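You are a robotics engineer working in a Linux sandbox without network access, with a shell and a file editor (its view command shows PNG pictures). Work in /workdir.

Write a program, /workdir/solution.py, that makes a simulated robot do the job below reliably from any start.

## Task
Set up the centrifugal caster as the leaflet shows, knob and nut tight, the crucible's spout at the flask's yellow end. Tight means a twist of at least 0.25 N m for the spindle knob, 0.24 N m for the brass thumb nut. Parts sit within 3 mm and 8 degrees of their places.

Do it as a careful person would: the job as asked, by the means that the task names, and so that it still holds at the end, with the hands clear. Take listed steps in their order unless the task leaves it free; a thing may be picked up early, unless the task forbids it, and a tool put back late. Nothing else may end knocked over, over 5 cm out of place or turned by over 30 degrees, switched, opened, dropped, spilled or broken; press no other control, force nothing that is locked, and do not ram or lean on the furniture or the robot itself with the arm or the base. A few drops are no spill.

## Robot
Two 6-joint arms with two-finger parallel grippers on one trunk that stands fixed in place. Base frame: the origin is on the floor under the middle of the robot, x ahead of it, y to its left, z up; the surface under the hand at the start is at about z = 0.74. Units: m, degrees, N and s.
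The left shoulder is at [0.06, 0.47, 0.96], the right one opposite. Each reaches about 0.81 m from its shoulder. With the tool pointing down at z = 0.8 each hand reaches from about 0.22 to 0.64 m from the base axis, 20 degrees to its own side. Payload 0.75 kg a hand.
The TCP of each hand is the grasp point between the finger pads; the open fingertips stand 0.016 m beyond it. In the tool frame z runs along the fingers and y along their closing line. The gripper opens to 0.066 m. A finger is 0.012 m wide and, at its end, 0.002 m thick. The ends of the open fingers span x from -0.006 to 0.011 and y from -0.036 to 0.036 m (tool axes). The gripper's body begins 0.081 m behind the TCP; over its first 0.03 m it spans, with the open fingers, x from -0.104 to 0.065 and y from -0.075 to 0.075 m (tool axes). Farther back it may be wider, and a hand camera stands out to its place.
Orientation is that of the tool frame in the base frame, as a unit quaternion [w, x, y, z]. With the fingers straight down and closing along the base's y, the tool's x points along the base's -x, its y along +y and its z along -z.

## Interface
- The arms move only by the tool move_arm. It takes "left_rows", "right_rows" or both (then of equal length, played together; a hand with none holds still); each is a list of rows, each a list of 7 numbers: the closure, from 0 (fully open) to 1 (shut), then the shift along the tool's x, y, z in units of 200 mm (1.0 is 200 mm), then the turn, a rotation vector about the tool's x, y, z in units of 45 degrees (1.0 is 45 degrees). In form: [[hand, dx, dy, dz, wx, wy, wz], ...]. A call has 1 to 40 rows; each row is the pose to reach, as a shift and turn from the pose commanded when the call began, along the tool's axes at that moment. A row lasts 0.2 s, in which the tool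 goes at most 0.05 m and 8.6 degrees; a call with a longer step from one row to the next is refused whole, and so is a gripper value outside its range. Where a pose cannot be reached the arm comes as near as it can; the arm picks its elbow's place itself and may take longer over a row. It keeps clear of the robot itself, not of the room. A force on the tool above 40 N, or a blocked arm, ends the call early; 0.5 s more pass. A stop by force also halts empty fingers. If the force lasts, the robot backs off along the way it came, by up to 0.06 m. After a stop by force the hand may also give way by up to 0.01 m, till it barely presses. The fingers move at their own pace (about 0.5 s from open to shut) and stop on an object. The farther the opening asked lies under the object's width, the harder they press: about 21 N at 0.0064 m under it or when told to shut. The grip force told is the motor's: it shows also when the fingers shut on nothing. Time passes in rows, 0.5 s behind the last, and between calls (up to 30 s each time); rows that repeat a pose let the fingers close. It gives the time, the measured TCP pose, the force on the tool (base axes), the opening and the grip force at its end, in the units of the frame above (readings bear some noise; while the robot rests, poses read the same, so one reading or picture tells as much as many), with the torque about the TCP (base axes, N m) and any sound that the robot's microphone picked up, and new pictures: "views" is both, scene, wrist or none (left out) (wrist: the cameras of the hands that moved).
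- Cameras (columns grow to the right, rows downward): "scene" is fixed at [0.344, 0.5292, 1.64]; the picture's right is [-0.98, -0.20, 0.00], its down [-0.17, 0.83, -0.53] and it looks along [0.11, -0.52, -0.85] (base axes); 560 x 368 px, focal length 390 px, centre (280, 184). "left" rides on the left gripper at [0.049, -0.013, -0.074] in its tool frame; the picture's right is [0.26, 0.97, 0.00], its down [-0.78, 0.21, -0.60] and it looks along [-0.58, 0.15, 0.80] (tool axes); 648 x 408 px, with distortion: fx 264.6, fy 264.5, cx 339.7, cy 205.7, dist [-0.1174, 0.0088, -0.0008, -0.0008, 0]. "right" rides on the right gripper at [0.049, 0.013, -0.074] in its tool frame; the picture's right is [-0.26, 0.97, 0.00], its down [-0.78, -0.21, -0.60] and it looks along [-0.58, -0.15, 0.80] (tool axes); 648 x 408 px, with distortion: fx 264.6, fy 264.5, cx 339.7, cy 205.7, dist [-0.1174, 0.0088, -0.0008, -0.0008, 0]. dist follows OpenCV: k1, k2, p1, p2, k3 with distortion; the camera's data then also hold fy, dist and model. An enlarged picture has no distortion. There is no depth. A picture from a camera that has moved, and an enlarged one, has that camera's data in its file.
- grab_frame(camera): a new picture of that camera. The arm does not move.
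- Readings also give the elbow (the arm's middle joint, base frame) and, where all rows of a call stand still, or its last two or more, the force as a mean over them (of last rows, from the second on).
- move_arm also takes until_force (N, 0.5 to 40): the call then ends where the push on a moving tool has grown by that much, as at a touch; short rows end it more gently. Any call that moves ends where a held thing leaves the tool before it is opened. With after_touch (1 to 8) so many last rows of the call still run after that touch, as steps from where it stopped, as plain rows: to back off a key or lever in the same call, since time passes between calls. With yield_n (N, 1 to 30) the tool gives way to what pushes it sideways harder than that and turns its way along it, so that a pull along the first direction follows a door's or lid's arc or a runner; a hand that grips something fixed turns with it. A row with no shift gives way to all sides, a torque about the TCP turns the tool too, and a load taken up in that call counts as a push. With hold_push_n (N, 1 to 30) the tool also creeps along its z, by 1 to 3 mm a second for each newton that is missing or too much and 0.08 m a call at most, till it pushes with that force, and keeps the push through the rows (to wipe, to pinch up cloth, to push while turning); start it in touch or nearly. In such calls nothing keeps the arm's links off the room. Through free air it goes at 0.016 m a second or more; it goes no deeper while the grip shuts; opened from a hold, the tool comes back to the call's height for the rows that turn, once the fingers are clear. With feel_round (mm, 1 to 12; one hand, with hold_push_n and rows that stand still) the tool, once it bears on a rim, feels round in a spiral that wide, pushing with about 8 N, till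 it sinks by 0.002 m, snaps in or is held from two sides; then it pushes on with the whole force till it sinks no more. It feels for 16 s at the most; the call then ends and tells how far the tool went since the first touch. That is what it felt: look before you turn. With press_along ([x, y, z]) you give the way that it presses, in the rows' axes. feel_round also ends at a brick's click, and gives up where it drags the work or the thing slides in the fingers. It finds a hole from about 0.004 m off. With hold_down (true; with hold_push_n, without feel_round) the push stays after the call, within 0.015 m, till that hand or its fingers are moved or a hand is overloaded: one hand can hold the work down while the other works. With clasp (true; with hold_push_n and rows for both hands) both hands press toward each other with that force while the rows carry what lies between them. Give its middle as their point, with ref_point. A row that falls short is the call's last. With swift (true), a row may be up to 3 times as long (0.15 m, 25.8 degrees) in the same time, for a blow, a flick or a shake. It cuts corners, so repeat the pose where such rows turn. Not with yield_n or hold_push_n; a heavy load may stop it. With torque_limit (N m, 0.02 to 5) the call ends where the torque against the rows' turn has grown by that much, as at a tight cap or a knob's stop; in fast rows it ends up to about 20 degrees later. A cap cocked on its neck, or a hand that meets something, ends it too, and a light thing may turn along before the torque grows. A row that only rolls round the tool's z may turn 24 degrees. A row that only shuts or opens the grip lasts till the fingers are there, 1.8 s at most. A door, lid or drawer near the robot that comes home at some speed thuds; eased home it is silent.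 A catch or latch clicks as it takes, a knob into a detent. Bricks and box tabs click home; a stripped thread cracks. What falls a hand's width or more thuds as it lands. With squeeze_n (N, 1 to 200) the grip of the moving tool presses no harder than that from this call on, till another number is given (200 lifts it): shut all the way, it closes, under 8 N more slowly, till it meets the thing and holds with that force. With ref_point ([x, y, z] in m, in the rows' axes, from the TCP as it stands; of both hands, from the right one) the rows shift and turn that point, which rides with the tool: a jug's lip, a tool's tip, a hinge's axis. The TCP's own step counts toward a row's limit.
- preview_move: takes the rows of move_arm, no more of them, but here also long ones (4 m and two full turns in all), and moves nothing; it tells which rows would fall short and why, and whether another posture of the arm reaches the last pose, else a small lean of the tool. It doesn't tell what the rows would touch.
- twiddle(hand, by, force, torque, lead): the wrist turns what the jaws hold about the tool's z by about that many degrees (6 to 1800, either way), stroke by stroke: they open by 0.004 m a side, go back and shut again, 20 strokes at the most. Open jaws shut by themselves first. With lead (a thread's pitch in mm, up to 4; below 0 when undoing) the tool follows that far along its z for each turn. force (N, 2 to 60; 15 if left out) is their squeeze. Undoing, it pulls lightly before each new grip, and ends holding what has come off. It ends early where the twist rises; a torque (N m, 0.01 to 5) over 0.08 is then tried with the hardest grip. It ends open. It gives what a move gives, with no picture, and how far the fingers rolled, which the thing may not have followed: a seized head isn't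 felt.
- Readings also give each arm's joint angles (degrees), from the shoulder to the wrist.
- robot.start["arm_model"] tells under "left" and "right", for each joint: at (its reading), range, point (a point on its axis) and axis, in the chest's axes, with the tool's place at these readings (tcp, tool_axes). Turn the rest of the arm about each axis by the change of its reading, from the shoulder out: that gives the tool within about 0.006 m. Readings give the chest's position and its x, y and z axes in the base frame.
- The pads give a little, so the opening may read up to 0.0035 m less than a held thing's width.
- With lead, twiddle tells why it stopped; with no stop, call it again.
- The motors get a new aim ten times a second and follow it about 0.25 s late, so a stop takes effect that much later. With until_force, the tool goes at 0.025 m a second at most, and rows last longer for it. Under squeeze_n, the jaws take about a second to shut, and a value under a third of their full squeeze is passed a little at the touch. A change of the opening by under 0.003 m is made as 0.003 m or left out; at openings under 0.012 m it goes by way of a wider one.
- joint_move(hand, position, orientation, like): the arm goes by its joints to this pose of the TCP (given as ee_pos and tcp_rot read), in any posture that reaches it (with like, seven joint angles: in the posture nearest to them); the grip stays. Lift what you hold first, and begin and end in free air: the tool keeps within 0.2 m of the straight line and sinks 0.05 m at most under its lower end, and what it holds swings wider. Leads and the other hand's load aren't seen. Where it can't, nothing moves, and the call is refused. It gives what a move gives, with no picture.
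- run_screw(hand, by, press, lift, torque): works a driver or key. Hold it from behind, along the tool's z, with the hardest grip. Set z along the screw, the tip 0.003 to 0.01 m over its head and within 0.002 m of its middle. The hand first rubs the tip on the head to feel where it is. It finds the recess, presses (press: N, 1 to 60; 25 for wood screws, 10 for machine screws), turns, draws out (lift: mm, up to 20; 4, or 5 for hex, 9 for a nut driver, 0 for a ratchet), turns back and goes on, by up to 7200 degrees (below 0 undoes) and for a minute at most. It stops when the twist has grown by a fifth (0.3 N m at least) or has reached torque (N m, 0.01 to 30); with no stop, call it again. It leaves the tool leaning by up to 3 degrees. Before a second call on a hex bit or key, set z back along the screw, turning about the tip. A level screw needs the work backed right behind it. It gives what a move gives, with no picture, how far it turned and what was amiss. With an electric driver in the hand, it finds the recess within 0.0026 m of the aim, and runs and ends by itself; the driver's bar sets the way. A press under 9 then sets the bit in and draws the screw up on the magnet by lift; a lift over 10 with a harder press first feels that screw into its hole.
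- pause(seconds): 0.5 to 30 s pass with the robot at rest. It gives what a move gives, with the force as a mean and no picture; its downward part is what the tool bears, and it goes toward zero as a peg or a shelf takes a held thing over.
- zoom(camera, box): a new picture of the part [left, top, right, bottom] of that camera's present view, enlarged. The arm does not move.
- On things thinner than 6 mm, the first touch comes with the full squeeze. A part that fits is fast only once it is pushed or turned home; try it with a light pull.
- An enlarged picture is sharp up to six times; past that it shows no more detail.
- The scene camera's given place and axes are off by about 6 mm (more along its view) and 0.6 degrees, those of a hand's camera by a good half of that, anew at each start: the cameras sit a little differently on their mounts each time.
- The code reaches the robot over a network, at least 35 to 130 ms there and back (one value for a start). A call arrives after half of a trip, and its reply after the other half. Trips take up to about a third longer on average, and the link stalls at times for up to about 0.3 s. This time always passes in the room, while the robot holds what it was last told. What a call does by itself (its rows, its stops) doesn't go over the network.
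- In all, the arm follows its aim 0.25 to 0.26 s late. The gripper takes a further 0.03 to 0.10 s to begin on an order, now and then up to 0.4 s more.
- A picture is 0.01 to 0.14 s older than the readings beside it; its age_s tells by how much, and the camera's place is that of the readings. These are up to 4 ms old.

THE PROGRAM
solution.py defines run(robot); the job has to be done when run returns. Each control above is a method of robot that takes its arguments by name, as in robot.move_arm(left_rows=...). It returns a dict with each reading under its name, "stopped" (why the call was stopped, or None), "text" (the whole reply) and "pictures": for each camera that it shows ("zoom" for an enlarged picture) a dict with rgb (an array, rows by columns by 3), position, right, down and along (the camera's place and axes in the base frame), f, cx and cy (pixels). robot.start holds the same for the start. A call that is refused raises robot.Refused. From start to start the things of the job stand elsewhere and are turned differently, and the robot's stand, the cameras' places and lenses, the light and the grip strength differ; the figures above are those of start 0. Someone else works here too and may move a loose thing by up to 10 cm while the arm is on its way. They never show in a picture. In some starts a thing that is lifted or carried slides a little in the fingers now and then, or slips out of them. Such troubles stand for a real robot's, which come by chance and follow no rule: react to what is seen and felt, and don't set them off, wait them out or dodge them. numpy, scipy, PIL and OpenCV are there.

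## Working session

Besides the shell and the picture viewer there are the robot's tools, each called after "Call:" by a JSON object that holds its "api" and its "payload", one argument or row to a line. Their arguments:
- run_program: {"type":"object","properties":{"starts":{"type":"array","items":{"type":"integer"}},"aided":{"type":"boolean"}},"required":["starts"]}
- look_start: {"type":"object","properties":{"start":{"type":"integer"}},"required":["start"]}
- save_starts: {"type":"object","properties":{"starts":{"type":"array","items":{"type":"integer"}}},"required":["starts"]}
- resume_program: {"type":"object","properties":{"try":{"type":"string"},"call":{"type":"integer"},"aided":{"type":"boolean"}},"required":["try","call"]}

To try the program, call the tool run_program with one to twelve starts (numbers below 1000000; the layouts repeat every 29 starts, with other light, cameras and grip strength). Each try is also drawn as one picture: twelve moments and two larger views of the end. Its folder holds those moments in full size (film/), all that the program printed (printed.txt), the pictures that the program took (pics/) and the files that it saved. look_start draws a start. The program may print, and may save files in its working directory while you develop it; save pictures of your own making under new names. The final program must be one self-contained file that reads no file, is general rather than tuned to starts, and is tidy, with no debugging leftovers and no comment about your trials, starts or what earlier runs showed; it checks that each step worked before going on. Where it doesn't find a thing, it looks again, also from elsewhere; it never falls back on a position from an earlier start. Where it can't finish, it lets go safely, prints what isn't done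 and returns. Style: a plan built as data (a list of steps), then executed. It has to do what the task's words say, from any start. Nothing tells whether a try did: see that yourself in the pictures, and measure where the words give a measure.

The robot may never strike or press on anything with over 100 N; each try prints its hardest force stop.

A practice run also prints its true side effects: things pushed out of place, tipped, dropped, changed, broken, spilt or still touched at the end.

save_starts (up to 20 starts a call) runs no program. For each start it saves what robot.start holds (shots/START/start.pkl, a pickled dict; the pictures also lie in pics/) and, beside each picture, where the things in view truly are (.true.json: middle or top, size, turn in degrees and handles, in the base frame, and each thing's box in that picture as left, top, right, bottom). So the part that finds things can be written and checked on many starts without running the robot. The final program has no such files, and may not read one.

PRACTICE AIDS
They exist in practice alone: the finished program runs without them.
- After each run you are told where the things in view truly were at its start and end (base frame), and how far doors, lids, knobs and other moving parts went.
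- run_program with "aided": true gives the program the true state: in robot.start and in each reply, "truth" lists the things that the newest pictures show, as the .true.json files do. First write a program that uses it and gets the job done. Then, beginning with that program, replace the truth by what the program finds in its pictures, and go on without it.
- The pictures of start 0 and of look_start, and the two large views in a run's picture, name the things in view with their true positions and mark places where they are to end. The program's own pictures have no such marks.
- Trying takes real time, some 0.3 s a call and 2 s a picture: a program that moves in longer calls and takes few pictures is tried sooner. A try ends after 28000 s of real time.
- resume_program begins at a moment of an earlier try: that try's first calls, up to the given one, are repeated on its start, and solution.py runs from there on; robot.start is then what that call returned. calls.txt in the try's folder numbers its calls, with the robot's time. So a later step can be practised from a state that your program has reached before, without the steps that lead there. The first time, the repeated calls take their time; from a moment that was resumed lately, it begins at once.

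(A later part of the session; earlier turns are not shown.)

```bash
cd /workdir && ls -la . src dev && wc -l src/* && cat dev/mk.sh dev/e6.py dev/rec.py
```

```text
.:
total 92
drwxr-xr-x  8 agent agent  4096 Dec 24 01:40 .
drwxr-xr-x 22 root  root   4096 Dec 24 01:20 ..
drwxr-xr-x  2 agent agent  4096 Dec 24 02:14 dev
drwxr-xr-x  2 agent agent  4096 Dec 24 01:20 pics
drwxr-xr-x 24 agent agent  4096 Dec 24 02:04 runs
drwxr-xr-x 42 agent agent  4096 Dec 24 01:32 shots
-rw-r--r--  1 agent agent 58615 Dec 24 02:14 solution.py
drwxr-xr-x  2 agent agent  4096 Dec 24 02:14 src
drwxr-xr-x  3 agent agent  4096 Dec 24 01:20 start0

dev:
total 14904
drwxr-xr-x 2 agent agent    4096 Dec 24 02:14 .
drwxr-xr-x 8 agent agent    4096 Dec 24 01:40 ..
-rw-r--r-- 1 agent agent  106434 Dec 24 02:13 a.png
-rw-r--r-- 1 agent agent 3244333 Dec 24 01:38 b.png
-rw-r--r-- 1 agent agent    4820 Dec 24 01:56 bases.pkl
-rw-r--r-- 1 agent agent    4405 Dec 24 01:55 core0.py
-rw-r--r-- 1 agent agent    1582 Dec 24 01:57 dims.json
-rw-r--r-- 1 agent agent    7822 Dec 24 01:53 dims.py
-rw-r--r-- 1 agent agent    1968 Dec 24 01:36 e1.py
-rw-r--r-- 1 agent agent    1922 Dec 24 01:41 e2.py
-rw-r--r-- 1 agent agent   86144 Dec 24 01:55 e3.pkl
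-rw-r--r-- 1 agent agent     646 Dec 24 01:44 e3.py
-rw-r--r-- 1 agent agent     629 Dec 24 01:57 e4.py
-rw-r--r-- 1 agent agent    2146 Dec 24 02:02 e5.py
-rw-r--r-- 1 agent agent     571 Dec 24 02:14 e6.py
-rw-r--r-- 1 agent agent    3810 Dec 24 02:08 lib.py
-rw-r--r-- 1 agent agent 3874585 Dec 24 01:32 m0.png
-rw-r--r-- 1 agent agent 3818032 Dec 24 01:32 m1.png
-rw-r--r-- 1 agent agent 3001723 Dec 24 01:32 m2.png
-rwxr-xr-x 1 agent agent     171 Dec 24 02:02 mk.sh
-rw-r--r-- 1 agent agent     774 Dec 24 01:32 mont.py
-rw-r--r-- 1 agent agent    4258 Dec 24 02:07 mounts12.pkl
-rw-r--r-- 1 agent agent    1009 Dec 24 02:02 rec.py
-rw-r--r-- 1 agent agent     806 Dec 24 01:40 t1.py
-rw-r--r-- 1 agent agent     917 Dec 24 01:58 t10.py
-rw-r--r-- 1 agent agent     764 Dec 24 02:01 t11.py
-rw-r--r-- 1 agent agent     767 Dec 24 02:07 t12.py
-rw-r--r-- 1 agent agent     345 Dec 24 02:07 t13.py
-rw-r--r-- 1 agent agent    1261 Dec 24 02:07 t14.py
-rw-r--r-- 1 agent agent    2182 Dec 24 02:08 t15.py
-rw-r--r-- 1 agent agent    1321 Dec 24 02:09 t16.py
-rw-r--r-- 1 agent agent  466513 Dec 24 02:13 t16_0.pkl
-rw-r--r-- 1 agent agent  487583 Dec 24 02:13 t16_1.pkl
-rw-r--r-- 1 agent agent     529 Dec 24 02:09 t17.py
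-rw-r--r-- 1 agent agent    1786 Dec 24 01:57 t2.py
-rw-r--r-- 1 agent agent     345 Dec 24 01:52 t3.py
-rw-r--r-- 1 agent agent     954 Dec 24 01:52 t4.py
-rw-r--r-- 1 agent agent     615 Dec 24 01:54 t5.py
-rw-r--r-- 1 agent agent    2205 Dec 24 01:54 t6.py
-rw-r--r-- 1 agent agent    1516 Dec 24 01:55 t7.py
-rw-r--r-- 1 agent agent    1338 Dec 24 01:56 t8.py
-rw-r--r-- 1 agent agent     938 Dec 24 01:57 t9.py
-rw-r--r-- 1 agent agent     630 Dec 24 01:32 tr.py

src:
total 88
drwxr-xr-x 2 agent agent  4096 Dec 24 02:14 .
drwxr-xr-x 8 agent agent  4096 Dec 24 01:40 ..
-rw-r--r-- 1 agent agent  1738 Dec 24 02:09 a_geom.py
-rw-r--r-- 1 agent agent  4897 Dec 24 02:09 b_shape.py
-rw-r--r-- 1 agent agent  5405 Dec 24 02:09 c_parts.py
-rw-r--r-- 1 agent agent  9212 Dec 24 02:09 d_fit.py
-rw-r--r-- 1 agent agent 12926 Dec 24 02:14 e_hand.py
-rw-r--r-- 1 agent agent  4753 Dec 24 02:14 f_find.py
-rw-r--r-- 1 agent agent 13656 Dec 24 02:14 g_place.py
-rw-r--r-- 1 agent agent  4448 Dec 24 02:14 h_grasp.py
   91 src/a_geom.py
  104 src/b_shape.py
  120 src/c_parts.py
  165 src/d_fit.py
  266 src/e_hand.py
   91 src/f_find.py
  246 src/g_place.py
   82 src/h_grasp.py
 1165 total
#!/bin/bash
cd /workdir
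if [ -z "$1" ]; then cat src/*.py > solution.py; else cat src/*.py dev/rec.py "$@" > solution.py; fi
python3 -c "exec(open('solution.py').read())"
NAMES=['arm','large weight','large weight','small weight','knob','nut','flask','cradle','carriage','crucible','collar']
def main(R):
    P=Workplace(R)
    for h in P.hands: h.jump(joints_for(h.shoulder,h.home))
    t=time.process_time(); miss=P.survey(NAMES)
    print('missing',miss,'cpu',time.process_time()-t,file=R.out)
    for b in P.things(): print(b.name,b.T[:3,3],round(yaw_of(b.T)/DEG),round(b.support,2))
    for h in P.hands: print(h.errors.at(h.q,0)/np.r_[[DEG]*6,[MM]*3])
    pickle.dump([(b.name,b.T,b.support) for b in P.things()],open('found.pkl','wb'))

import pickle, sys, time, traceback
np.set_printoptions(precision=4,suppress=True,linewidth=170)
class Rec:
    def __init__(s,robot):
        s.robot=robot; s.log=[('start',{},s.strip(robot.start))]; s.start=robot.start; s.Refused=robot.Refused; s.out=sys.stdout; sys.stdout=open('log.txt','w',buffering=1); s.truth={}; s.time=0; s.note(robot.start)
    def strip(s,r):
        r=dict(r); r['pictures']={c:{k:v for k,v in p.items() if k!='rgb'} for c,p in r.get('pictures',{}).items()}; return r
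    def note(s,r):
        s.time=r.get('time',s.time); s.last=r
    def __getattr__(s,n):
        def f(**k):
            r=getattr(s.robot,n)(**k); s.log.append((n,dict(k),s.strip(r))); s.note(r); return r
        return f
    def tag(s,**k): s.log[-1][2].update(k)
    def save(s): pickle.dump(s.log,open('log.pkl','wb'))
def run(robot):
    global R
    R=Rec(robot)
    try: main(R)
    except Exception: traceback.print_exc(file=sys.stdout); traceback.print_exc(limit=-2,file=R.out)
    finally: R.save()
```

```bash
cd /workdir && cat src/a_geom.py src/b_shape.py src/c_parts.py
```

```text
from collections import namedtuple
from functools import cached_property, lru_cache
from itertools import product

import cv2
import numpy as np
from scipy.spatial import ConvexHull
from scipy.spatial.transform import Rotation

MM = 0.001
DEG = np.pi / 180
BENCH = 0.74
UP = np.array([0.0, 0.0, 1.0])


# ------------------------------------------------------------------ poses

def rx(a):
    c, s = np.cos(a), np.sin(a)
    return np.array([[1, 0, 0], [0, c, -s], [0, s, c]])


def ry(a):
    c, s = np.cos(a), np.sin(a)
    return np.array([[c, 0, s], [0, 1, 0], [-s, 0, c]])


def rz(a):
    c, s = np.cos(a), np.sin(a)
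    return np.array([[c, -s, 0], [s, c, 0], [0, 0, 1]])


def turn(vector):
    return cv2.Rodrigues(np.asarray(vector, float))[0]


def rotvec(R):
    return Rotation.from_matrix(R).as_rotvec()


def pose(p=(0, 0, 0), R=None):
    T = np.eye(4)
    T[:3, 3] = p
    if R is not None:
        T[:3, :3] = R
    return T


def inv(T):
    return pose(-T[:3, :3].T @ T[:3, 3], T[:3, :3].T)


def apply(T, points):
    return np.asarray(points) @ T[:3, :3].T + T[:3, 3]


def step(x):
    """The pose of a shift and a rotation vector."""
    return pose(x[:3], turn(x[3:]))


def between(A, B):
    """The shift and the rotation vector that lead from A to B, in A's axes."""
    D = inv(A) @ B
    return np.r_[D[:3, 3], rotvec(D[:3, :3])]


def raised(T, dz):
    return pose(UP * dz) @ T


def norm(v):
    return np.linalg.norm(v, axis=-1)


def unit(v):
    return v / np.maximum(norm(v), 1e-12)[..., None]


def wrap(a, period=2 * np.pi):
    return (a + period / 2) % period - period / 2


def yaw_of(T):
    return np.arctan2(T[1, 0], T[0, 0])


def tilt_of(T):
    return np.arccos(np.clip(T[2, 2], -1, 1))


# ------------------------------------------------------------------ shapes

Solid = namedtuple("Solid", "planes corners middle radius")


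class Shape:
    """A thing as convex solids with points along its edges; it is built in millimetres."""

    def __init__(self, spacing=1.5):
        self.spacing = spacing
        self.solids = []
        self.edges = np.zeros((0, 13))

    def line(self, a, b, face1=UP, face2=UP, outline_only=False):
        a, b = np.asarray(a, float), np.asarray(b, float)
        count = max(1, int(norm(b - a) / self.spacing + 0.37))
        points = a + (b - a) * ((np.arange(count) + 0.5) / count)[:, None]
        rest = np.tile(np.r_[unit(b - a), face1, face2, outline_only], (count, 1))
        self.edges = np.vstack([self.edges, np.c_[points * MM, rest]])
        return self

    def mark(self, ring, face=UP):
        """A closed line on a face, such as the rim of a hole."""
        for a, b in zip(ring, np.roll(ring, -1, 0)):
            self.line(a, b, face, face)
        return self

    def loft(self, rings, soft=(), crease=35, drawn=True):
        """A solid through rings; the rings in `soft` and flat creases show as an outline only."""
        rings = np.asarray(rings, float)
        thinned = rings[:, ::max(1, rings.shape[1] // 16)].reshape(-1, 3) * MM
        planes = np.unique(ConvexHull(thinned).equations.round(6), axis=0)
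        self.solids.append(Solid(planes, thinned, thinned.mean(0), norm(thinned - thinned.mean(0)).max()))
        if not drawn:
            return self
        ahead = np.roll(rings, -1, 1)
        sides = unit(np.cross(ahead[1:] - rings[:-1], rings[1:] - ahead[:-1]))
        caps = unit(np.cross(rings, ahead).sum(1))[:, None] * np.ones_like(rings)
        faces = np.concatenate([-caps[:1], sides, caps[-1:]])
        faces *= np.sign(caps[0, 0] @ (rings[-1].mean(0) - rings[0].mean(0)))
        for k, ring in enumerate(rings):
            for i, corner in enumerate(ring):
                self.line(corner, ahead[k, i], faces[k, i], faces[k + 1, i], k in soft)
                if k:
                    f, g = faces[k, i], faces[k, i - 1]
                    self.line(rings[k - 1, i], corner, f, g, f @ g > np.cos(crease * DEG))
        return self

    def lathe(self, profile, x=0.0, y=0.0, sides=48, **style):
        return self.loft([circle(r, z, x, y, sides) for r, z in profile], **style)

    def box(self, x0, x1, y0, y1, z0, z1, **style):
        return self.loft([oblong(x0, x1, y0, y1, z) for z in (z0, z1)], **style)

    @cached_property
    def corners(self):
        return np.vstack([solid.corners for solid in self.solids])

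    @cached_property
    def skin(self):
        """Points all over the thing, to test for collisions."""
        thinned = self.edges[np.unique((self.edges[:, :3] / (5 * MM)).round(), axis=0, return_index=True)[1], :3]
        return np.vstack([self.corners, thinned])

    def facing(self, eye):
        """The edge points, with their directions, that face an eye."""
        ray = eye - self.edges[:, :3]
        a, b = (ray * self.edges[:, 6:9]).sum(1) > 0, (ray * self.edges[:, 9:12]).sum(1) > 0
        return self.edges[np.where(self.edges[:, 12] > 0, a ^ b, a | b), :6]

    def hides(self, eye, points, margin):
        """Which of the points the thing, grown by a margin, hides from an eye."""
        hidden = np.zeros(len(points), bool)
        rays = unit(points - eye)
        for planes, _, middle, radius in self.solids:
            along = rays @ (middle - eye)
            near = np.flatnonzero((norm(middle - eye) ** 2 - along ** 2 < (radius + abs(margin)) ** 2) & ~hidden)
            start = points[near] @ planes[:, :3].T + planes[:, 3] - margin
            slope = planes[:, :3] @ eye + planes[:, 3] - margin - start + 1e-12
            cut = -start / slope
            hidden[near] = (np.where(slope < 0, cut, 0).max(1, initial=0)
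                            < np.where(slope > 0, cut, 1).min(1, initial=1))
        return hidden

    def distance(self, points, far=0.05):
        """A lower bound of the nearest point's distance from the thing; below 0 inside it."""
        for planes, _, middle, radius in self.solids:
            near = points[((points - middle) ** 2).sum(1) < (radius + max(far, 0)) ** 2]
            far = (near @ planes[:, :3].T + planes[:, 3]).max(1).min(initial=far)
        return far


def circle(r, z, x=0.0, y=0.0, sides=32):
    a = np.arange(sides) * 2 * np.pi / sides
    return np.c_[x + r * np.cos(a), y + r * np.sin(a), np.full(sides, z)]


def oblong(x0, x1, y0, y1, z, r=0.0):
    """A rectangle, with its corners rounded by r."""
    middles = [(x1 - r, y1 - r), (x0 + r, y1 - r), (x0 + r, y0 + r), (x1 - r, y0 + r)]
    return np.array([(x + r * np.cos(a), y + r * np.sin(a), z) for k, (x, y) in enumerate(middles)
                     for a in (k + np.linspace(0, 1, 6 if r else 1)) * np.pi / 2])


# ------------------------------------------------------------------ the caster's parts and the gripper

def add_pin(shape, x, y, r, z0, z1):
    return shape.lathe([(r, z0), (r, z1 - 1.3), (r - 1, z1)], x, y, 16)


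def base_shape():
    s = Shape(3)
    s.loft([oblong(e - 80, 80 - e, e - 70, 70 - e, z, 3 - 0.9 * e) for e, z in
            ((2.5, 0), (0.75, 0.75), (0, 2.5), (0, 7.5), (0.75, 9.25), (2.5, 10))], soft=range(6))
    s.lathe([(62.3, 10), (61, 43), (59.6, 45.6), (48, 50)], soft=(1, 2, 3))
    s.spacing = 1.5
    s.lathe([(36.3, 50), (36.3, 61.2), (35.5, 62)], sides=32, soft=(0,))
    s.spacing = 1
    s.lathe([(5.8, 62), (5.8, 70.5), (5, 72)], sides=16, soft=(1, 2))
    for x, y, z in oblong(-67.8, 67.8, -57.8, 57.8, 10.3):
        s.mark(circle(4, z, x, y, 16))
    return add_pin(add_pin(s, 0, 0, 5, 70.5, 100), 24, 0, 3, 62, 71)


def arm_shape():
    s = Shape(3).box(-150, 182, -20, 20, 0, 12).box(177, 182, -20, 20, 12, 66)
    s.spacing = 1
    s.mark(circle(6.2, 12)).mark(circle(3.5, 12, 24, 0, 24))
    for x, y in ((52, 0), (84, 0), (142, 11), (142, -11)):
        add_pin(s, x, y, 3, 12, 19)
    return add_pin(s, -120, 0, 4, 12, 64.5)


def disc_shape(r, top, hole, sides=48, boss=0):
    s = Shape().lathe([(r, boss), (r, top)], sides=sides).mark(circle(hole, top))
    return s.lathe([(r / 2, 0), (r / 2, boss)], drawn=False) if boss else s


def carriage_shape():
    s = Shape().box(-31.8, 31.8, -24.8, 24.8, 0.3, 15.8)
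    s.solids = []
    s.box(-31.8, 31.8, -24.8, 24.8, 0, 8, drawn=False)
    for a in (-1, 1):
        s.box(*sorted((a * 27.5, a * 31.8)), -24.8, 24.8, 0, 15.8, drawn=False)
        s.box(-31.8, 31.8, *sorted((a * 20.5, a * 24.8)), 0, 15.8, drawn=False)
        s.mark(circle(3.6, 8.2, a * 16, 0, 20))
    return s.mark(oblong(-27.5, 27.5, -20.5, 20.5, 15.8)).mark(oblong(-27.2, 27.2, -20.2, 20.2, 8.2))


def cradle_shape():
    s = Shape().box(-20, 20, -9.6, 9.6, 0, 8, drawn=False)
    for a in (-1, 1):
        s.loft([[(x, a * y, z) for y, z in ((9.6, 0), (28, 0), (28, 24.3), (26, 24.3), (9.6, 8))]
                for x in (-20, 20)], crease=20)
        s.mark(circle(3.8, 8, 0, a * 11, 20))
        s.line((a * 20, -9.6, 8), (a * 20, 9.6, 8), UP, (a, 0, 0))
        s.line((a * 20, -9.6, 0), (a * 20, 9.6, 0), -UP, (a, 0, 0))
    seam = np.isclose(abs(s.edges[:, 1]), 9.6 * MM) & (s.edges[:, 2] < 7.99 * MM)
    s.edges = s.edges[~seam]
    return s


def crucible_shape():
    s = Shape().loft([oblong(e - 26, 26 - e, e - 19, 19 - e, z, 10.7 - e / 2) for e, z in
                      ((2.2, 0), (0, 4.3), (0, 33), (2.1, 35.3))], soft=range(4))
    s.mark(oblong(-21.5, 21.5, -14.5, 14.5, 35.2, 6))
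    return s.loft([circle(r, x, 0, 25, 24)[:, [2, 0, 1]] for r, x in ((8, 25), (8, 38), (6, 40))], soft=range(3))


def flask_shape():
    def ring(r, x):
        return circle(r, x, 0, 25, 48)[:, [2, 0, 1]]

    s = Shape().loft([ring(25, -29.8), ring(25, 29.8)])
    for x in (-27.7, -20.5):
        for a, b in zip(ring(25.1, x), np.roll(ring(25.1, x), -1, 0)):
            outward = unit((a + b) / 2 - (x, 0, 25))
            s.line(a, b, outward, outward)
    return s.mark(ring(23.5, -29.8), (-1, 0, 0)).mark(ring(23.5, 29.8), (1, 0, 0))


@lru_cache(None)
def jaws_shape(gap):
    s = Shape()
    for a in (-1, 1):
        def at(x, y, z):
            return x, a * (gap / 2 + y), z

        s.loft([[at(x0, y0, z), at(x1, y0, z), at(x1, y1, z), at(x0, y1, z)] for x0, x1, y0, y1, z in
                ((-1.3, 8.7, 0, 1.4, 14.9), (-19, 17.9, 4.9, 23.7, -34))])
        for x in (-9.1, 8.4):
            s.line(at(2, 1.75, -2.4), at(x, 4.9, -34), (0, -a, 0), (0, -a, 0))
        s.loft([[at(x0, 5, z), at(x1, 5, z), at(x2, 10, z), at(x2, y, z), at(x0, y, z)] for x0, x1, x2, y, z in
                ((-19, 18, 19, 24, -34), (-22, 22, 28, 40, -46), (-26, 25, 33, 40, -66))], drawn=False)
    return s


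def gripper_shape():
    s = Shape(10).box(-28, 28, -75, 75, -111, -68).box(-30, 30, -30, 30, -200, -111)
    return s.box(-120, -28, -25, 25, -135, -78).box(28, 65, -27, 27, -100, -72)


# tint: log brightness, red over green and green over blue, against the bench.
# patch: middle, length and width of what has that tint, in mm. symmetry: like positions in a turn.
Kind = namedtuple("Kind", "shape tint patch symmetry mass")
GREEN, RED, YELLOW, BLUE = (-0.3, -0.21, 0.1), (-0.45, 0.7, 0.04), (0.0, 0.2, 0.85), (-0.55, -0.32, -0.35)
BLACK, GREY, WHITE = (-0.75, 0.0, -0.03), (-0.15, 0.0, -0.02), (0.4, 0.04, 0.05)
ROUND = 48
KINDS = {
    "base": Kind(base_shape(), GREEN, (0, 0, 20, 160, 140), 1, 0.0),
    "arm": Kind(arm_shape(), GREEN, (16, 0, 10, 332, 42), 1, 0.4),
    "collar": Kind(disc_shape(16, 10, 5.5), GREY, (0, 0, 8, 30, 30), ROUND, 0.05),
    "knob": Kind(disc_shape(21, 20, 5.3, 8, 6), BLACK, (0, 0, 16, 38, 38), 8, 0.03),
    "large weight": Kind(disc_shape(26, 12, 4.6), RED, (0, 0, 10, 46, 46), ROUND, 0.15),
    "small weight": Kind(disc_shape(20, 12, 4.6), RED, (0, 0, 10, 36, 36), ROUND, 0.1),
    "nut": Kind(disc_shape(15.5, 14, 4.3, 12, 4), YELLOW, (0, 0, 12, 28, 28), 12, 0.05),
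    "carriage": Kind(carriage_shape(), BLACK, (0, 0, 10, 64, 50), 2, 0.05),
    "cradle": Kind(cradle_shape(), BLUE, (0, 0, 14, 40, 56), 2, 0.05),
    "crucible": Kind(crucible_shape(), WHITE, (2, 0, 32, 54, 38), 1, 0.05),
    "flask": Kind(flask_shape(), YELLOW, (-24, 0, 45, 9, 44), 1, 0.2),
}
GRIPPER = gripper_shape()
```

```bash
cd /workdir && cat src/d_fit.py
```

```text
# ------------------------------------------------------------------ fitting shapes to pictures

class Body:
    """A shape with its pose, in the room or, if held, in the tool frame."""

    def __init__(self, name, T, held=False, shape=None):
        self.name, self.kind, self.T, self.held = name, KINDS.get(name), T, held
        self.shape = shape or self.kind.shape
        self.support = 0.0
        self.seen = 0


class Picture:
    """A picture without distortion; `mount` is its camera's pose on whatever carries it."""

    def __init__(self, data, mount=None):
        self.rgb, self.f, self.centre = data["rgb"], data["f"], np.array([data["cx"], data["cy"]]) - 0.5
        self.valid = np.ones(self.rgb.shape[:2], np.uint8)
        if data.get("dist") is not None:
            lens = np.array([[self.f, 0, self.centre[0]], [0, data["fy"], self.centre[1]], [0, 0, 1]])
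            size = (int(self.rgb.shape[1] * 1.2), int(self.rgb.shape[0] * 1.2))
            self.centre = self.centre * 1.2
            flat = np.array([[self.f, 0, self.centre[0]], [0, self.f, self.centre[1]], [0, 0, 1]])
            maps = cv2.initUndistortRectifyMap(lens, np.array(data["dist"], float), None, flat, size, cv2.CV_32FC1)
            self.rgb = cv2.remap(self.rgb, *maps, cv2.INTER_CUBIC, borderMode=cv2.BORDER_REPLICATE)
            self.valid = cv2.remap(self.valid, *maps, cv2.INTER_NEAREST)
        self.size = np.array(self.rgb.shape[1::-1])
        self.mount = np.eye(4) if mount is None else mount
        self.tone = np.log(self.rgb.astype(np.float32) + 25)
        self.blurs, self.ridges = {}, {}

    def project(self, points):
        return points[..., :2] / np.maximum(points[..., 2:], 0.005) * self.f + self.centre

    def shows(self, uv, border=3):
        inside = ((uv > border) & (uv < self.size - 1 - border)).all(-1)
        at = np.where(inside[..., None], uv, 0).astype(int)
        return inside & (self.valid[at[..., 1], at[..., 0]] > 0)

    def blurred(self, sigma):
        if sigma not in self.blurs:
            self.blurs[sigma] = cv2.GaussianBlur(self.tone, (0, 0), sigma)
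        return self.blurs[sigma]

    def edges_across(self, uv, normal, stride, count):
        """The three clearest edges on a short line through each point: offsets and strengths."""
        image = self.blurred(0.7 * stride)
        line = uv[:, None] + (np.arange(-count - 2, count + 3) * stride)[:, None] * normal[:, None]
        side = normal[:, None, ::-1] * [-1, 1] * (1 + 0.5 * stride)
        profile = sum(cv2.remap(image, (line + k * side).astype(np.float32), None, cv2.INTER_LINEAR,
                                borderMode=cv2.BORDER_REPLICATE) for k in (-1, 0, 1)) / 3
        slope = norm(profile[:, 2:] - profile[:, :-2])
        floor = max(0.012, 3.5 * np.percentile(slope, 30))
        a, b, c = slope[:, :-2], slope[:, 1:-1], slope[:, 2:]
        peaks = np.where((b > a) & (b >= c) & (b > floor), b, 0)
        offsets = (np.arange(-count, count + 1) + 0.5 * (c - a) / np.maximum(2 * b - a - c, 1e-6)) * stride
        best = np.argsort(-peaks, 1)[:, :3]
        peaks = np.take_along_axis(peaks, best, 1)
        return np.where(peaks > 0, np.take_along_axis(offsets, best, 1), 0), peaks ** 2 / (peaks ** 2 + (2.5 * floor) ** 2)

    def edge_maps(self, shrink):
        """Of the picture made smaller: how much of an edge each pixel is, in eight directions."""
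        if shrink not in self.ridges:
            small = cv2.resize(self.tone, None, fx=1 / shrink, fy=1 / shrink, interpolation=cv2.INTER_AREA)
            gx, gy = cv2.Sobel(small, -1, 1, 0, scale=0.25), cv2.Sobel(small, -1, 0, 1, scale=0.25)
            xx, yy, xy = (gx * gx).sum(2), (gy * gy).sum(2), (gx * gy).sum(2)
            self.ridges[shrink] = [
                cv2.GaussianBlur((((xx - yy) * np.cos(a) + 2 * xy * np.sin(a)) / (xx + yy + 0.01))
                                 .astype(np.float32).clip(-0.3), (0, 0), 0.8) for a in np.arange(8) * np.pi / 4]
        return self.ridges[shrink]


def camera_pose(data):
    axes = np.column_stack([data["right"], data["down"], data["along"]])
    return pose(data["position"], Rotation.from_matrix(axes).as_matrix())


def in_camera(picture, carrier, body):
    return inv(picture.mount) @ (body.T if body.held else inv(carrier) @ body.T)


def outline(picture, carrier, body, others=(), most=500):
    """The edge points of a body that the picture shows, with their pixels and normals there."""
    C = in_camera(picture, carrier, body)
    eye = inv(C)[:3, 3]
    edges = body.shape.facing(eye)
    points = apply(C, edges[:, :3])
    edges = edges[(points[:, 2] > 0.02) & picture.shows(picture.project(points))]
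    edges = edges[np.linspace(0, len(edges), min(most, len(edges)), endpoint=False).astype(int)]
    edges = edges[~body.shape.hides(eye, edges[:, :3], -0.15 * MM)]
    for other in others:
        if other is not body and len(edges):
            back = inv(in_camera(picture, carrier, other))
            edges = edges[~other.shape.hides(back[:3, 3], apply(back @ C, edges[:, :3]), 0.8 * MM)]
    uv = picture.project(apply(C, edges[:, :3]))
    along = unit(picture.project(apply(C, edges[:, :3] + 0.1 * MM * edges[:, 3:])) - uv)
    return edges[:, :3], uv, along[:, ::-1] * [-1, 1]


def best_shift(picture, uv, normal, reach, shrink):
    """The shift within `reach` pixels that lays an outline best on the picture's edges, and its score."""
    maps = picture.edge_maps(shrink)
    r = int(np.ceil(reach / shrink))
    rows, columns = maps[0].shape
    score = np.zeros((2 * r + 1, 2 * r + 1), np.float32)
    bins = np.round(np.arctan2(normal[:, 1], normal[:, 0]) * 8 / np.pi).astype(int) % 8
    for (u, v), k in zip(np.round((uv + 0.5) / shrink - 0.5).astype(int).tolist(), bins):
        u0, u1, v0, v1 = max(u - r, 0), min(u + r + 1, columns), max(v - r, 0), min(v + r + 1, rows)
        score[v0 - v + r:v1 - v + r, u0 - u + r:u1 - u + r] += maps[k][v0:v1, u0:u1]
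    v, u = np.unravel_index(score.argmax(), score.shape)
    return np.array([u - r, v - r], float) * shrink, score.max() / max(len(uv), 1)


def fit(pictures, carrier, play, free, screens=(), reach=8.0, start=None):
    """Move bodies, and the carrier of the camera, till their edges lie on those of the pictures.

    `free` maps each body, and `play` the carrier, to how far it may be off along and about its own
    axes. `screens` only hide things. Gives the carrier's pose and the covariance of all the poses.
    """
    bodies = list(free)
    expected = [carrier] + [body.T for body in bodies]
    carrier = carrier if start is None else start
    stiffness = 1 / np.maximum(np.concatenate([play] + list(free.values())), 1e-6) ** 2
    stages = [reach / 2.5 ** k for k in range(4) if reach / 2.5 ** k > 4.5] + [4.0]
    for span in stages:
        stride = max(1, round(span / 7))
        found = []
        for picture in pictures:
            for k, body in enumerate(bodies):
                points, uv, normal = outline(picture, carrier, body, bodies + list(screens))
                if len(points):
                    offsets, strength = picture.edges_across(uv, normal, stride, int(np.ceil(span / stride)))
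                    found.append((picture, k, points, normal, (uv * normal).sum(1)[:, None] + offsets, strength))
        for width in np.geomspace(0.6 * span, max(0.7, 0.15 * span), 7):
            poses = [carrier] + [body.T for body in bodies]
            matrix = np.diag(stiffness)
            vector = stiffness * np.concatenate([between(T, E) for T, E in zip(poses, expected)])
            tally = np.zeros((len(bodies), 2))
            for picture, k, points, normal, targets, strength in found:
                C = in_camera(picture, carrier, bodies[k])
                X = apply(C, points)
                miss = targets - (picture.project(X) * normal).sum(1)[:, None]
                share = strength * np.exp(-0.5 * (miss / width) ** 2)
                share *= strength / (share.sum(1, keepdims=True) + 0.15) / (1.5 * width) ** 2
                slope = np.c_[normal, -(normal * X[:, :2]).sum(1) / X[:, 2]] * picture.f / X[:, 2:]
                own, tool = slope @ C[:3, :3], slope @ picture.mount[:3, :3].T * (not bodies[k].held)
                J = np.c_[-tool, np.cross(tool, apply(picture.mount, X)), own, np.cross(points, own)]
                at = np.r_[0:6, 6 * k + 6:6 * k + 12]
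                matrix[np.ix_(at, at)] += J.T @ (J * share.sum(1)[:, None])
                vector[at] += J.T @ (share * miss).sum(1)
                tally[k] += ((abs(miss) < 1.5) & (strength > 0)).any(1).sum(), len(points)
            change = np.linalg.solve(matrix, vector).reshape(-1, 6)
            carrier = carrier @ step(change[0])
            for body, x in zip(bodies, change[1:]):
                body.T = body.T @ step(x)
    for body, (hits, count) in zip(bodies, tally):
        body.support, body.seen = hits / max(count, 1), int(count)
    return carrier, np.linalg.inv(matrix)


def slack(shift=0.0, lift=0.0, tilt=0.0, spin=0.0):
    """How far a pose may be off: mm across and along its z, degrees across and about its z."""
    return np.array([shift * MM, shift * MM, lift * MM, tilt * DEG, tilt * DEG, spin * DEG])
```

```bash
cd /workdir && cat src/e_hand.py
```

```text
# ------------------------------------------------------------------ the robot's arms

UPPER_ARM, FOREARM, HAND, KINK = 0.3059, 0.3, 0.1997, 11.31 * DEG
JOINT_RANGE = np.array([[-170, -100, 28.5, -150, 10, -173], [170, 69.5, 170, 150, 124, 173]]) * DEG
FLANGE = np.array([[0, 0, 1.0], [0, 1, 0], [-1, 0, 0]])
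DOWN = np.diag([-1.0, 1, -1])
WIDEST = 0.066


class Trouble(Exception):
    """Something did not go as planned."""


def chain(shoulder, q):
    """The tool's pose at these joint angles, and a point on each joint's axis with that axis."""
    R0 = rz(q[0])
    elbow = shoulder + R0 @ ry(q[1] + KINK) @ UP * UPPER_ARM
    R2 = R0 @ ry(q[1] + q[2] - np.pi / 2)
    wrist = elbow + R2[:, 0] * FOREARM
    R4 = R2 @ rx(q[3]) @ ry(q[4])
    T = pose(wrist + R4[:, 0] * HAND, R4 @ rx(q[5]) @ FLANGE)
    return T, [shoulder, shoulder, elbow, wrist, wrist, wrist], [UP, R0[:, 1], R0[:, 1], R2[:, 0], R4[:, 1], R4[:, 0]]


def jacobian(shoulder, q):
    """How the tool shifts and turns, in its own axes, with each joint."""
    T, points, axes = chain(shoulder, q)
    return np.c_[np.cross(axes, T[:3, 3] - points) @ T[:3, :3], axes @ T[:3, :3]].T


def wrist_of(T):
    return T[:3, 3] - HAND * T[:3, 2]


def joints_for(shoulder, T):
    w = wrist_of(T) - shoulder
    d = np.clip(norm(w), 0.05, UPPER_ARM + FOREARM - 1e-4)
    waist = np.arctan2(w[1], w[0])
    lift = np.arctan2(norm(w[:2]), w[2]) - np.arccos((UPPER_ARM ** 2 + d * d - FOREARM ** 2) / (2 * UPPER_ARM * d))
    bend = np.pi - np.arccos((UPPER_ARM ** 2 + FOREARM ** 2 - d * d) / (2 * UPPER_ARM * FOREARM))
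    M = (rz(waist) @ ry(lift + bend - np.pi / 2)).T @ T[:3, :3] @ FLANGE.T
    return np.array([waist, lift - KINK, bend + KINK, np.arctan2(M[1, 0], -M[2, 0]),
                     np.arccos(np.clip(M[0, 0], -1, 1)), np.arctan2(M[0, 1], M[0, 2])])


def tool_turn(heading=0.0, lean=0.0, cant=0.0):
    """Fingers down, then leaned so that they point toward a heading, and canted to one side."""
    return rz(heading) @ rx(cant) @ ry(-lean) @ DOWN


class Errors:
    """What the pictures have told about the readings: offsets of the six joints and a shift in the
    room, as a Gaussian process over the posture, the load and the time."""

    def __init__(self):
        self.states, self.slopes, self.values, self.noises = np.zeros((0, 8)), [], [], []
        self.weights = np.zeros((0, 9))
        self.count = 0

    @staticmethod
    def kernel(a, b):
        apart = a[:, None] - b
        near = np.exp(-0.5 * (norm(apart[..., :6])[..., None] / (20 * DEG)) ** 2)
        lately = 0.6 ** abs(apart[..., 7:])
        load = (a[:, None, 6:7] * b[:, 6:7]) * np.array([0, 1, 1, 0.5, 0.5, 0])
        joints = 3 ** 2 + 1.2 ** 2 * np.exp(-0.5 * (apart[..., :6] / (35 * DEG)) ** 2) + 0.2 ** 2 * near + 4 * load
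        shift = np.array([15, 15, 3]) ** 2 + 0.7 ** 2 * near + 0.5 ** 2 * lately
        return np.concatenate([(joints + 0.1 ** 2 * lately) * DEG ** 2, shift * MM ** 2], -1)

    def at(self, q, load):
        return (self.kernel(np.r_[q, load, self.count][None], self.states)[0] * self.weights).sum(0)

    def learn(self, q, load, slope, value, noise):
        self.count += 1
        self.states = np.vstack([self.states, np.r_[q, load, self.count]])[-60:]
        self.slopes, self.values, self.noises = (
            (old + [new])[-60:] for old, new in ((self.slopes, slope), (self.values, value), (self.noises, noise)))
        J, n = np.array(self.slopes), len(self.states)
        K = np.einsum("aik,abk,bjk->aibj", J, self.kernel(self.states, self.states), J, optimize=True)
        K[np.arange(n), :, np.arange(n)] += self.noises
        solved = np.linalg.solve(K.reshape(6 * n, 6 * n), np.ravel(self.values))
        self.weights = np.einsum("aik,ai->ak", J, solved.reshape(n, 6))


class Hand:
    """An arm with its gripper and camera. Poses given to it and taken from it are true ones."""

    def __init__(self, robot, side):
        self.robot, self.side = robot, side
        self.sign = 1 if side == "left" else -1
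        self.shoulder = np.array([0.06, 0.47 * self.sign, 0.96])
        self.flip = np.array([-self.sign, 1, 1, -self.sign, 1, -self.sign])
        self.errors, self.held, self.load, self.opening = Errors(), None, 0.0, WIDEST
        self.extra_sag, self.extra_rub = np.zeros(6), np.zeros(6)
        self.read(robot.start)
        self.aim, self.aim_known = self.q, False
        self.lens = robot.start["pictures"][side]
        self.told_mount = self.mount = inv(self.read_pose(self.q)) @ camera_pose(self.lens)
        self.home = pose((0.28, 0.42 * self.sign, 1.06), DOWN)

    def read_pose(self, q):
        return chain(self.shoulder, q)[0]

    def true_pose(self, q):
        error = self.errors.at(q, self.load)
        return pose(error[6:]) @ self.read_pose(q + error[:6])

    def readings_for(self, T):
        q = joints_for(self.shoulder, T)
        for _ in range(3):
            error = self.errors.at(q, self.load)
            q = joints_for(self.shoulder, pose(-error[6:]) @ T) - error[:6]
        return q

    @property
    def T(self):
        return self.true_pose(self.q)

    def read(self, reply):
        self.reply = reply
        self.gap = reply[self.side + "_finger_gap"]
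        self.q = np.delete(reply[self.side + "_joint angles"], 2) * DEG * self.flip
        turned = Rotation.from_quat(np.roll(reply[self.side + "_tcp_rot"], -1)).as_matrix()
        self.sharpen(pose(reply[self.side + "_ee_pos"], turned), 0.04 * DEG)

    def sharpen(self, T, doubt):
        """Bring the joint readings into line with a reading of the tool's pose."""
        weights = 1 / slack(0.12, 0.12, 0.06, 0.06)
        J = jacobian(self.shoulder, self.q) * weights[:, None]
        miss = between(self.read_pose(self.q), T) * weights
        self.q = self.q + np.linalg.solve(J.T @ J + np.eye(6) / doubt ** 2, J.T @ miss)

    def learn(self, T, covariance):
        """Take in that a picture shows the tool at T."""
        error = self.errors.at(self.q, self.load)
        for _ in range(2):
            guess = pose(error[6:]) @ self.read_pose(self.q + error[:6])
            slope = np.c_[jacobian(self.shoulder, self.q + error[:6]), np.r_[guess[:3, :3].T, np.zeros((3, 3))]]
            miss = between(guess, T)
            value = miss + slope @ error
            spread = np.r_[[(2 * DEG) ** 2] * 6, [(5 * MM) ** 2] * 3][:, None] * slope.T
            error = error + spread @ np.linalg.solve(slope @ spread + covariance, miss)
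        self.errors.learn(self.q, self.load, slope, value, covariance)

    def lag(self, q, way):
        """How far the soft joints stay from their aim when they come from below (1) or above (-1)."""
        T, points, axes = chain(self.shoulder, q)
        sinks = -np.cross(axes, T[:3, 3] - points)[:, 2]
        out = norm((points[3] - self.shoulder)[:2])
        sag = sinks * (np.array([0, 0, 0.8, 2.2, 2.0, 0]) + self.load * np.array([0, 2.1, 3.5, 9, 9, 0]))
        sag[1] += 3.1 * out
        rub = np.array([0.14, 0.55 + 0.47 * sag[1], 0.45, 0.15, 0.2, 0.2])
        return (sag - way * rub) * DEG + self.extra_sag - way * self.extra_rub

    def send(self, aims, openings=None, **options):
        """Play these joint aims, one a row."""
        rows, last = [], self.aim
        for aim, opening in zip(aims, openings or [self.opening] * len(aims)):
            x = between(self.read_pose(last), self.read_pose(aim))
            count = int(max(norm(x[:3]) / 0.047, norm(x[3:]) / (8.2 * DEG))) + 1
            rows += [(last + (aim - last) * k / count, opening) for k in range(1, count + 1)]
            last = aim
        for first in range(0, len(rows), 40):
            part, origin = rows[first:first + 40], self.read_pose(self.aim)
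            options[self.side + "_rows"] = [
                np.r_[1 - opening / WIDEST, between(origin, self.read_pose(aim)) / slack(200, 200, 45, 45)].tolist()
                for aim, opening in part]
            self.read(self.robot.move_arm(**options))
            self.aim, self.opening = part[-1]
            if self.reply["stopped"]:
                self.aim, self.aim_known = self.q, False
                raise Trouble(f"the {self.side} arm stopped: {self.reply['stopped']}")

    def jump(self, q):
        """Go by the joints, after which the motors' aim is known exactly."""
        T = self.read_pose(q)
        self.read(self.robot.joint_move(
            hand=self.side, position=T[:3, 3].tolist(), like=np.insert(q * self.flip / DEG, 2, 0).tolist(),
            orientation=np.roll(Rotation.from_matrix(T[:3, :3]).as_quat(), 1).tolist()))
        self.aim, self.aim_known = q, True

    def leads(self, path):
        """The aims that lead the joints through these readings, and the way that each goes last."""
        way, aims = np.zeros(6), []
        for last, q in zip([self.q] + path, path):
            way = np.clip(way + (q - last) / (0.08 * DEG), -1, 1)
            aims.append(np.clip(q - self.lag(q, way), *JOINT_RANGE))
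        return aims, way

    def follow(self, poses, free=True):
        """Go through these poses, one a row, and ease off so that the joints stay where they are."""
        path = [self.readings_for(T) for T in poses]
        aims, way = self.leads(path)
        self.send(aims + [aims[-1], np.clip(path[-1] - self.lag(path[-1], 0), *JOINT_RANGE)])
        if free:
            miss = np.clip(self.q - path[-1], -0.6 * DEG, 0.6 * DEG)
            self.extra_sag += 0.3 * miss
            self.extra_rub[1] -= 0.3 * miss[1] * way[1]

    def line(self, T, pace=0.02):
        """Poses from here to T, with the wrist on a straight line."""
        start = self.T
        x = between(start, T)
        count = int(max(norm(x[:3]) / pace, norm(x[3:]) / (6 * DEG))) + 1
        return [pose(wrist_of(start) * (1 - t) + wrist_of(T) * t, start[:3, :3] @ turn(x[3:] * t)) @ pose(UP * HAND)
                for t in np.arange(1, count + 1) / count]

    def go(self, T, across=5 * MM, height=6 * MM, pace=0.02, tries=5):
        """Go straight to T and correct till the tool is within these distances of it."""
        for _ in range(tries):
            miss = self.T[:3, 3] - T[:3, 3]
            if norm(miss[:2]) < across and abs(miss[2]) < height and norm(between(self.T, T)[3:]) < 1.2 * DEG:
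                break
            self.follow(self.line(T, pace))

    def rise(self, height, pace=0.02):
        self.follow(self.line(raised(self.T, height), pace), free=False)

    def grip(self, opening):
        if opening != self.opening:
            self.send([self.aim], [opening])

    def strain(self, T, margin=3 * DEG):
        """How awkward a pose is; infinite where it is out of reach."""
        if norm(wrist_of(T) - self.shoulder) > 0.63:
            return np.inf
        q = self.readings_for(T)
        if (q < JOINT_RANGE[0] + margin).any() or (q > JOINT_RANGE[1] - margin).any():
            return np.inf
        q = q / DEG
        return (max(0, 60 - q[2]) / 18) ** 2 + (max(0, 40 - q[4]) / 20) ** 2 + (q[3] / 70) ** 2 + (q[5] / 130) ** 2

    def calibrate(self):
        """Find where the camera sits from where it shows the open fingers."""
        self.grip(WIDEST)
        jaws, here = self.jaws(), np.eye(4)
        picture = self.picture(oblong(0, 0, -0.036, 0.036, 0.01), 0.012)
        snap(picture, here, jaws, [pose(self.mount[:3, 2] * d * MM) for d in range(-15, 16, 3)], (), 0.012)
        for reach in (25, 10):
            fit([picture], here, slack(), {jaws: slack(5, 5, 0.07, 0.07)}, reach=reach)
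        if jaws.support > 0.65:
            self.mount = inv(jaws.T) @ self.mount
        return jaws.support > 0.65

    def jaws(self):
        return Body("jaws", np.eye(4), True, jaws_shape(round(self.gap / MM, 1)))

    def picture(self, points=None, margin=0.0):
        """A picture of the whole view, or enlarged so that it holds these points of the tool frame."""
        if points is None:
            data = self.robot.grab_frame(camera=self.side)["pictures"][self.side]
        else:
            X = apply(inv(self.mount), points)
            X = np.concatenate([X + (a, b, 0) for a in (-margin, margin) for b in (-margin, margin)])
            flat = np.clip(X[:, :2] / np.maximum(X[:, 2:], 0.01), (-1.5, -1), (1.5, 1))
            r2, (k1, k2) = (flat ** 2).sum(1, keepdims=True), self.lens["dist"][:2]
            uv = flat * (1 + k1 * r2 + k2 * r2 ** 2) * self.lens["f"] + (self.lens["cx"], self.lens["cy"])
            whole = np.array(self.lens["rgb"].shape[1::-1])
            size = whole * np.clip((np.ptp(uv, axis=0) / whole).max(), 1 / 6, 0.9)
            corner = np.clip((uv.min(0) + uv.max(0) - size) / 2, 0, whole - size)
            box = np.r_[corner, corner + size].astype(int).tolist()
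            data = self.robot.zoom(camera=self.side, box=box)["pictures"]["zoom"]
        self.sharpen(camera_pose(data) @ inv(self.told_mount), 0.1 * DEG)
        return Picture(data, self.mount)
```

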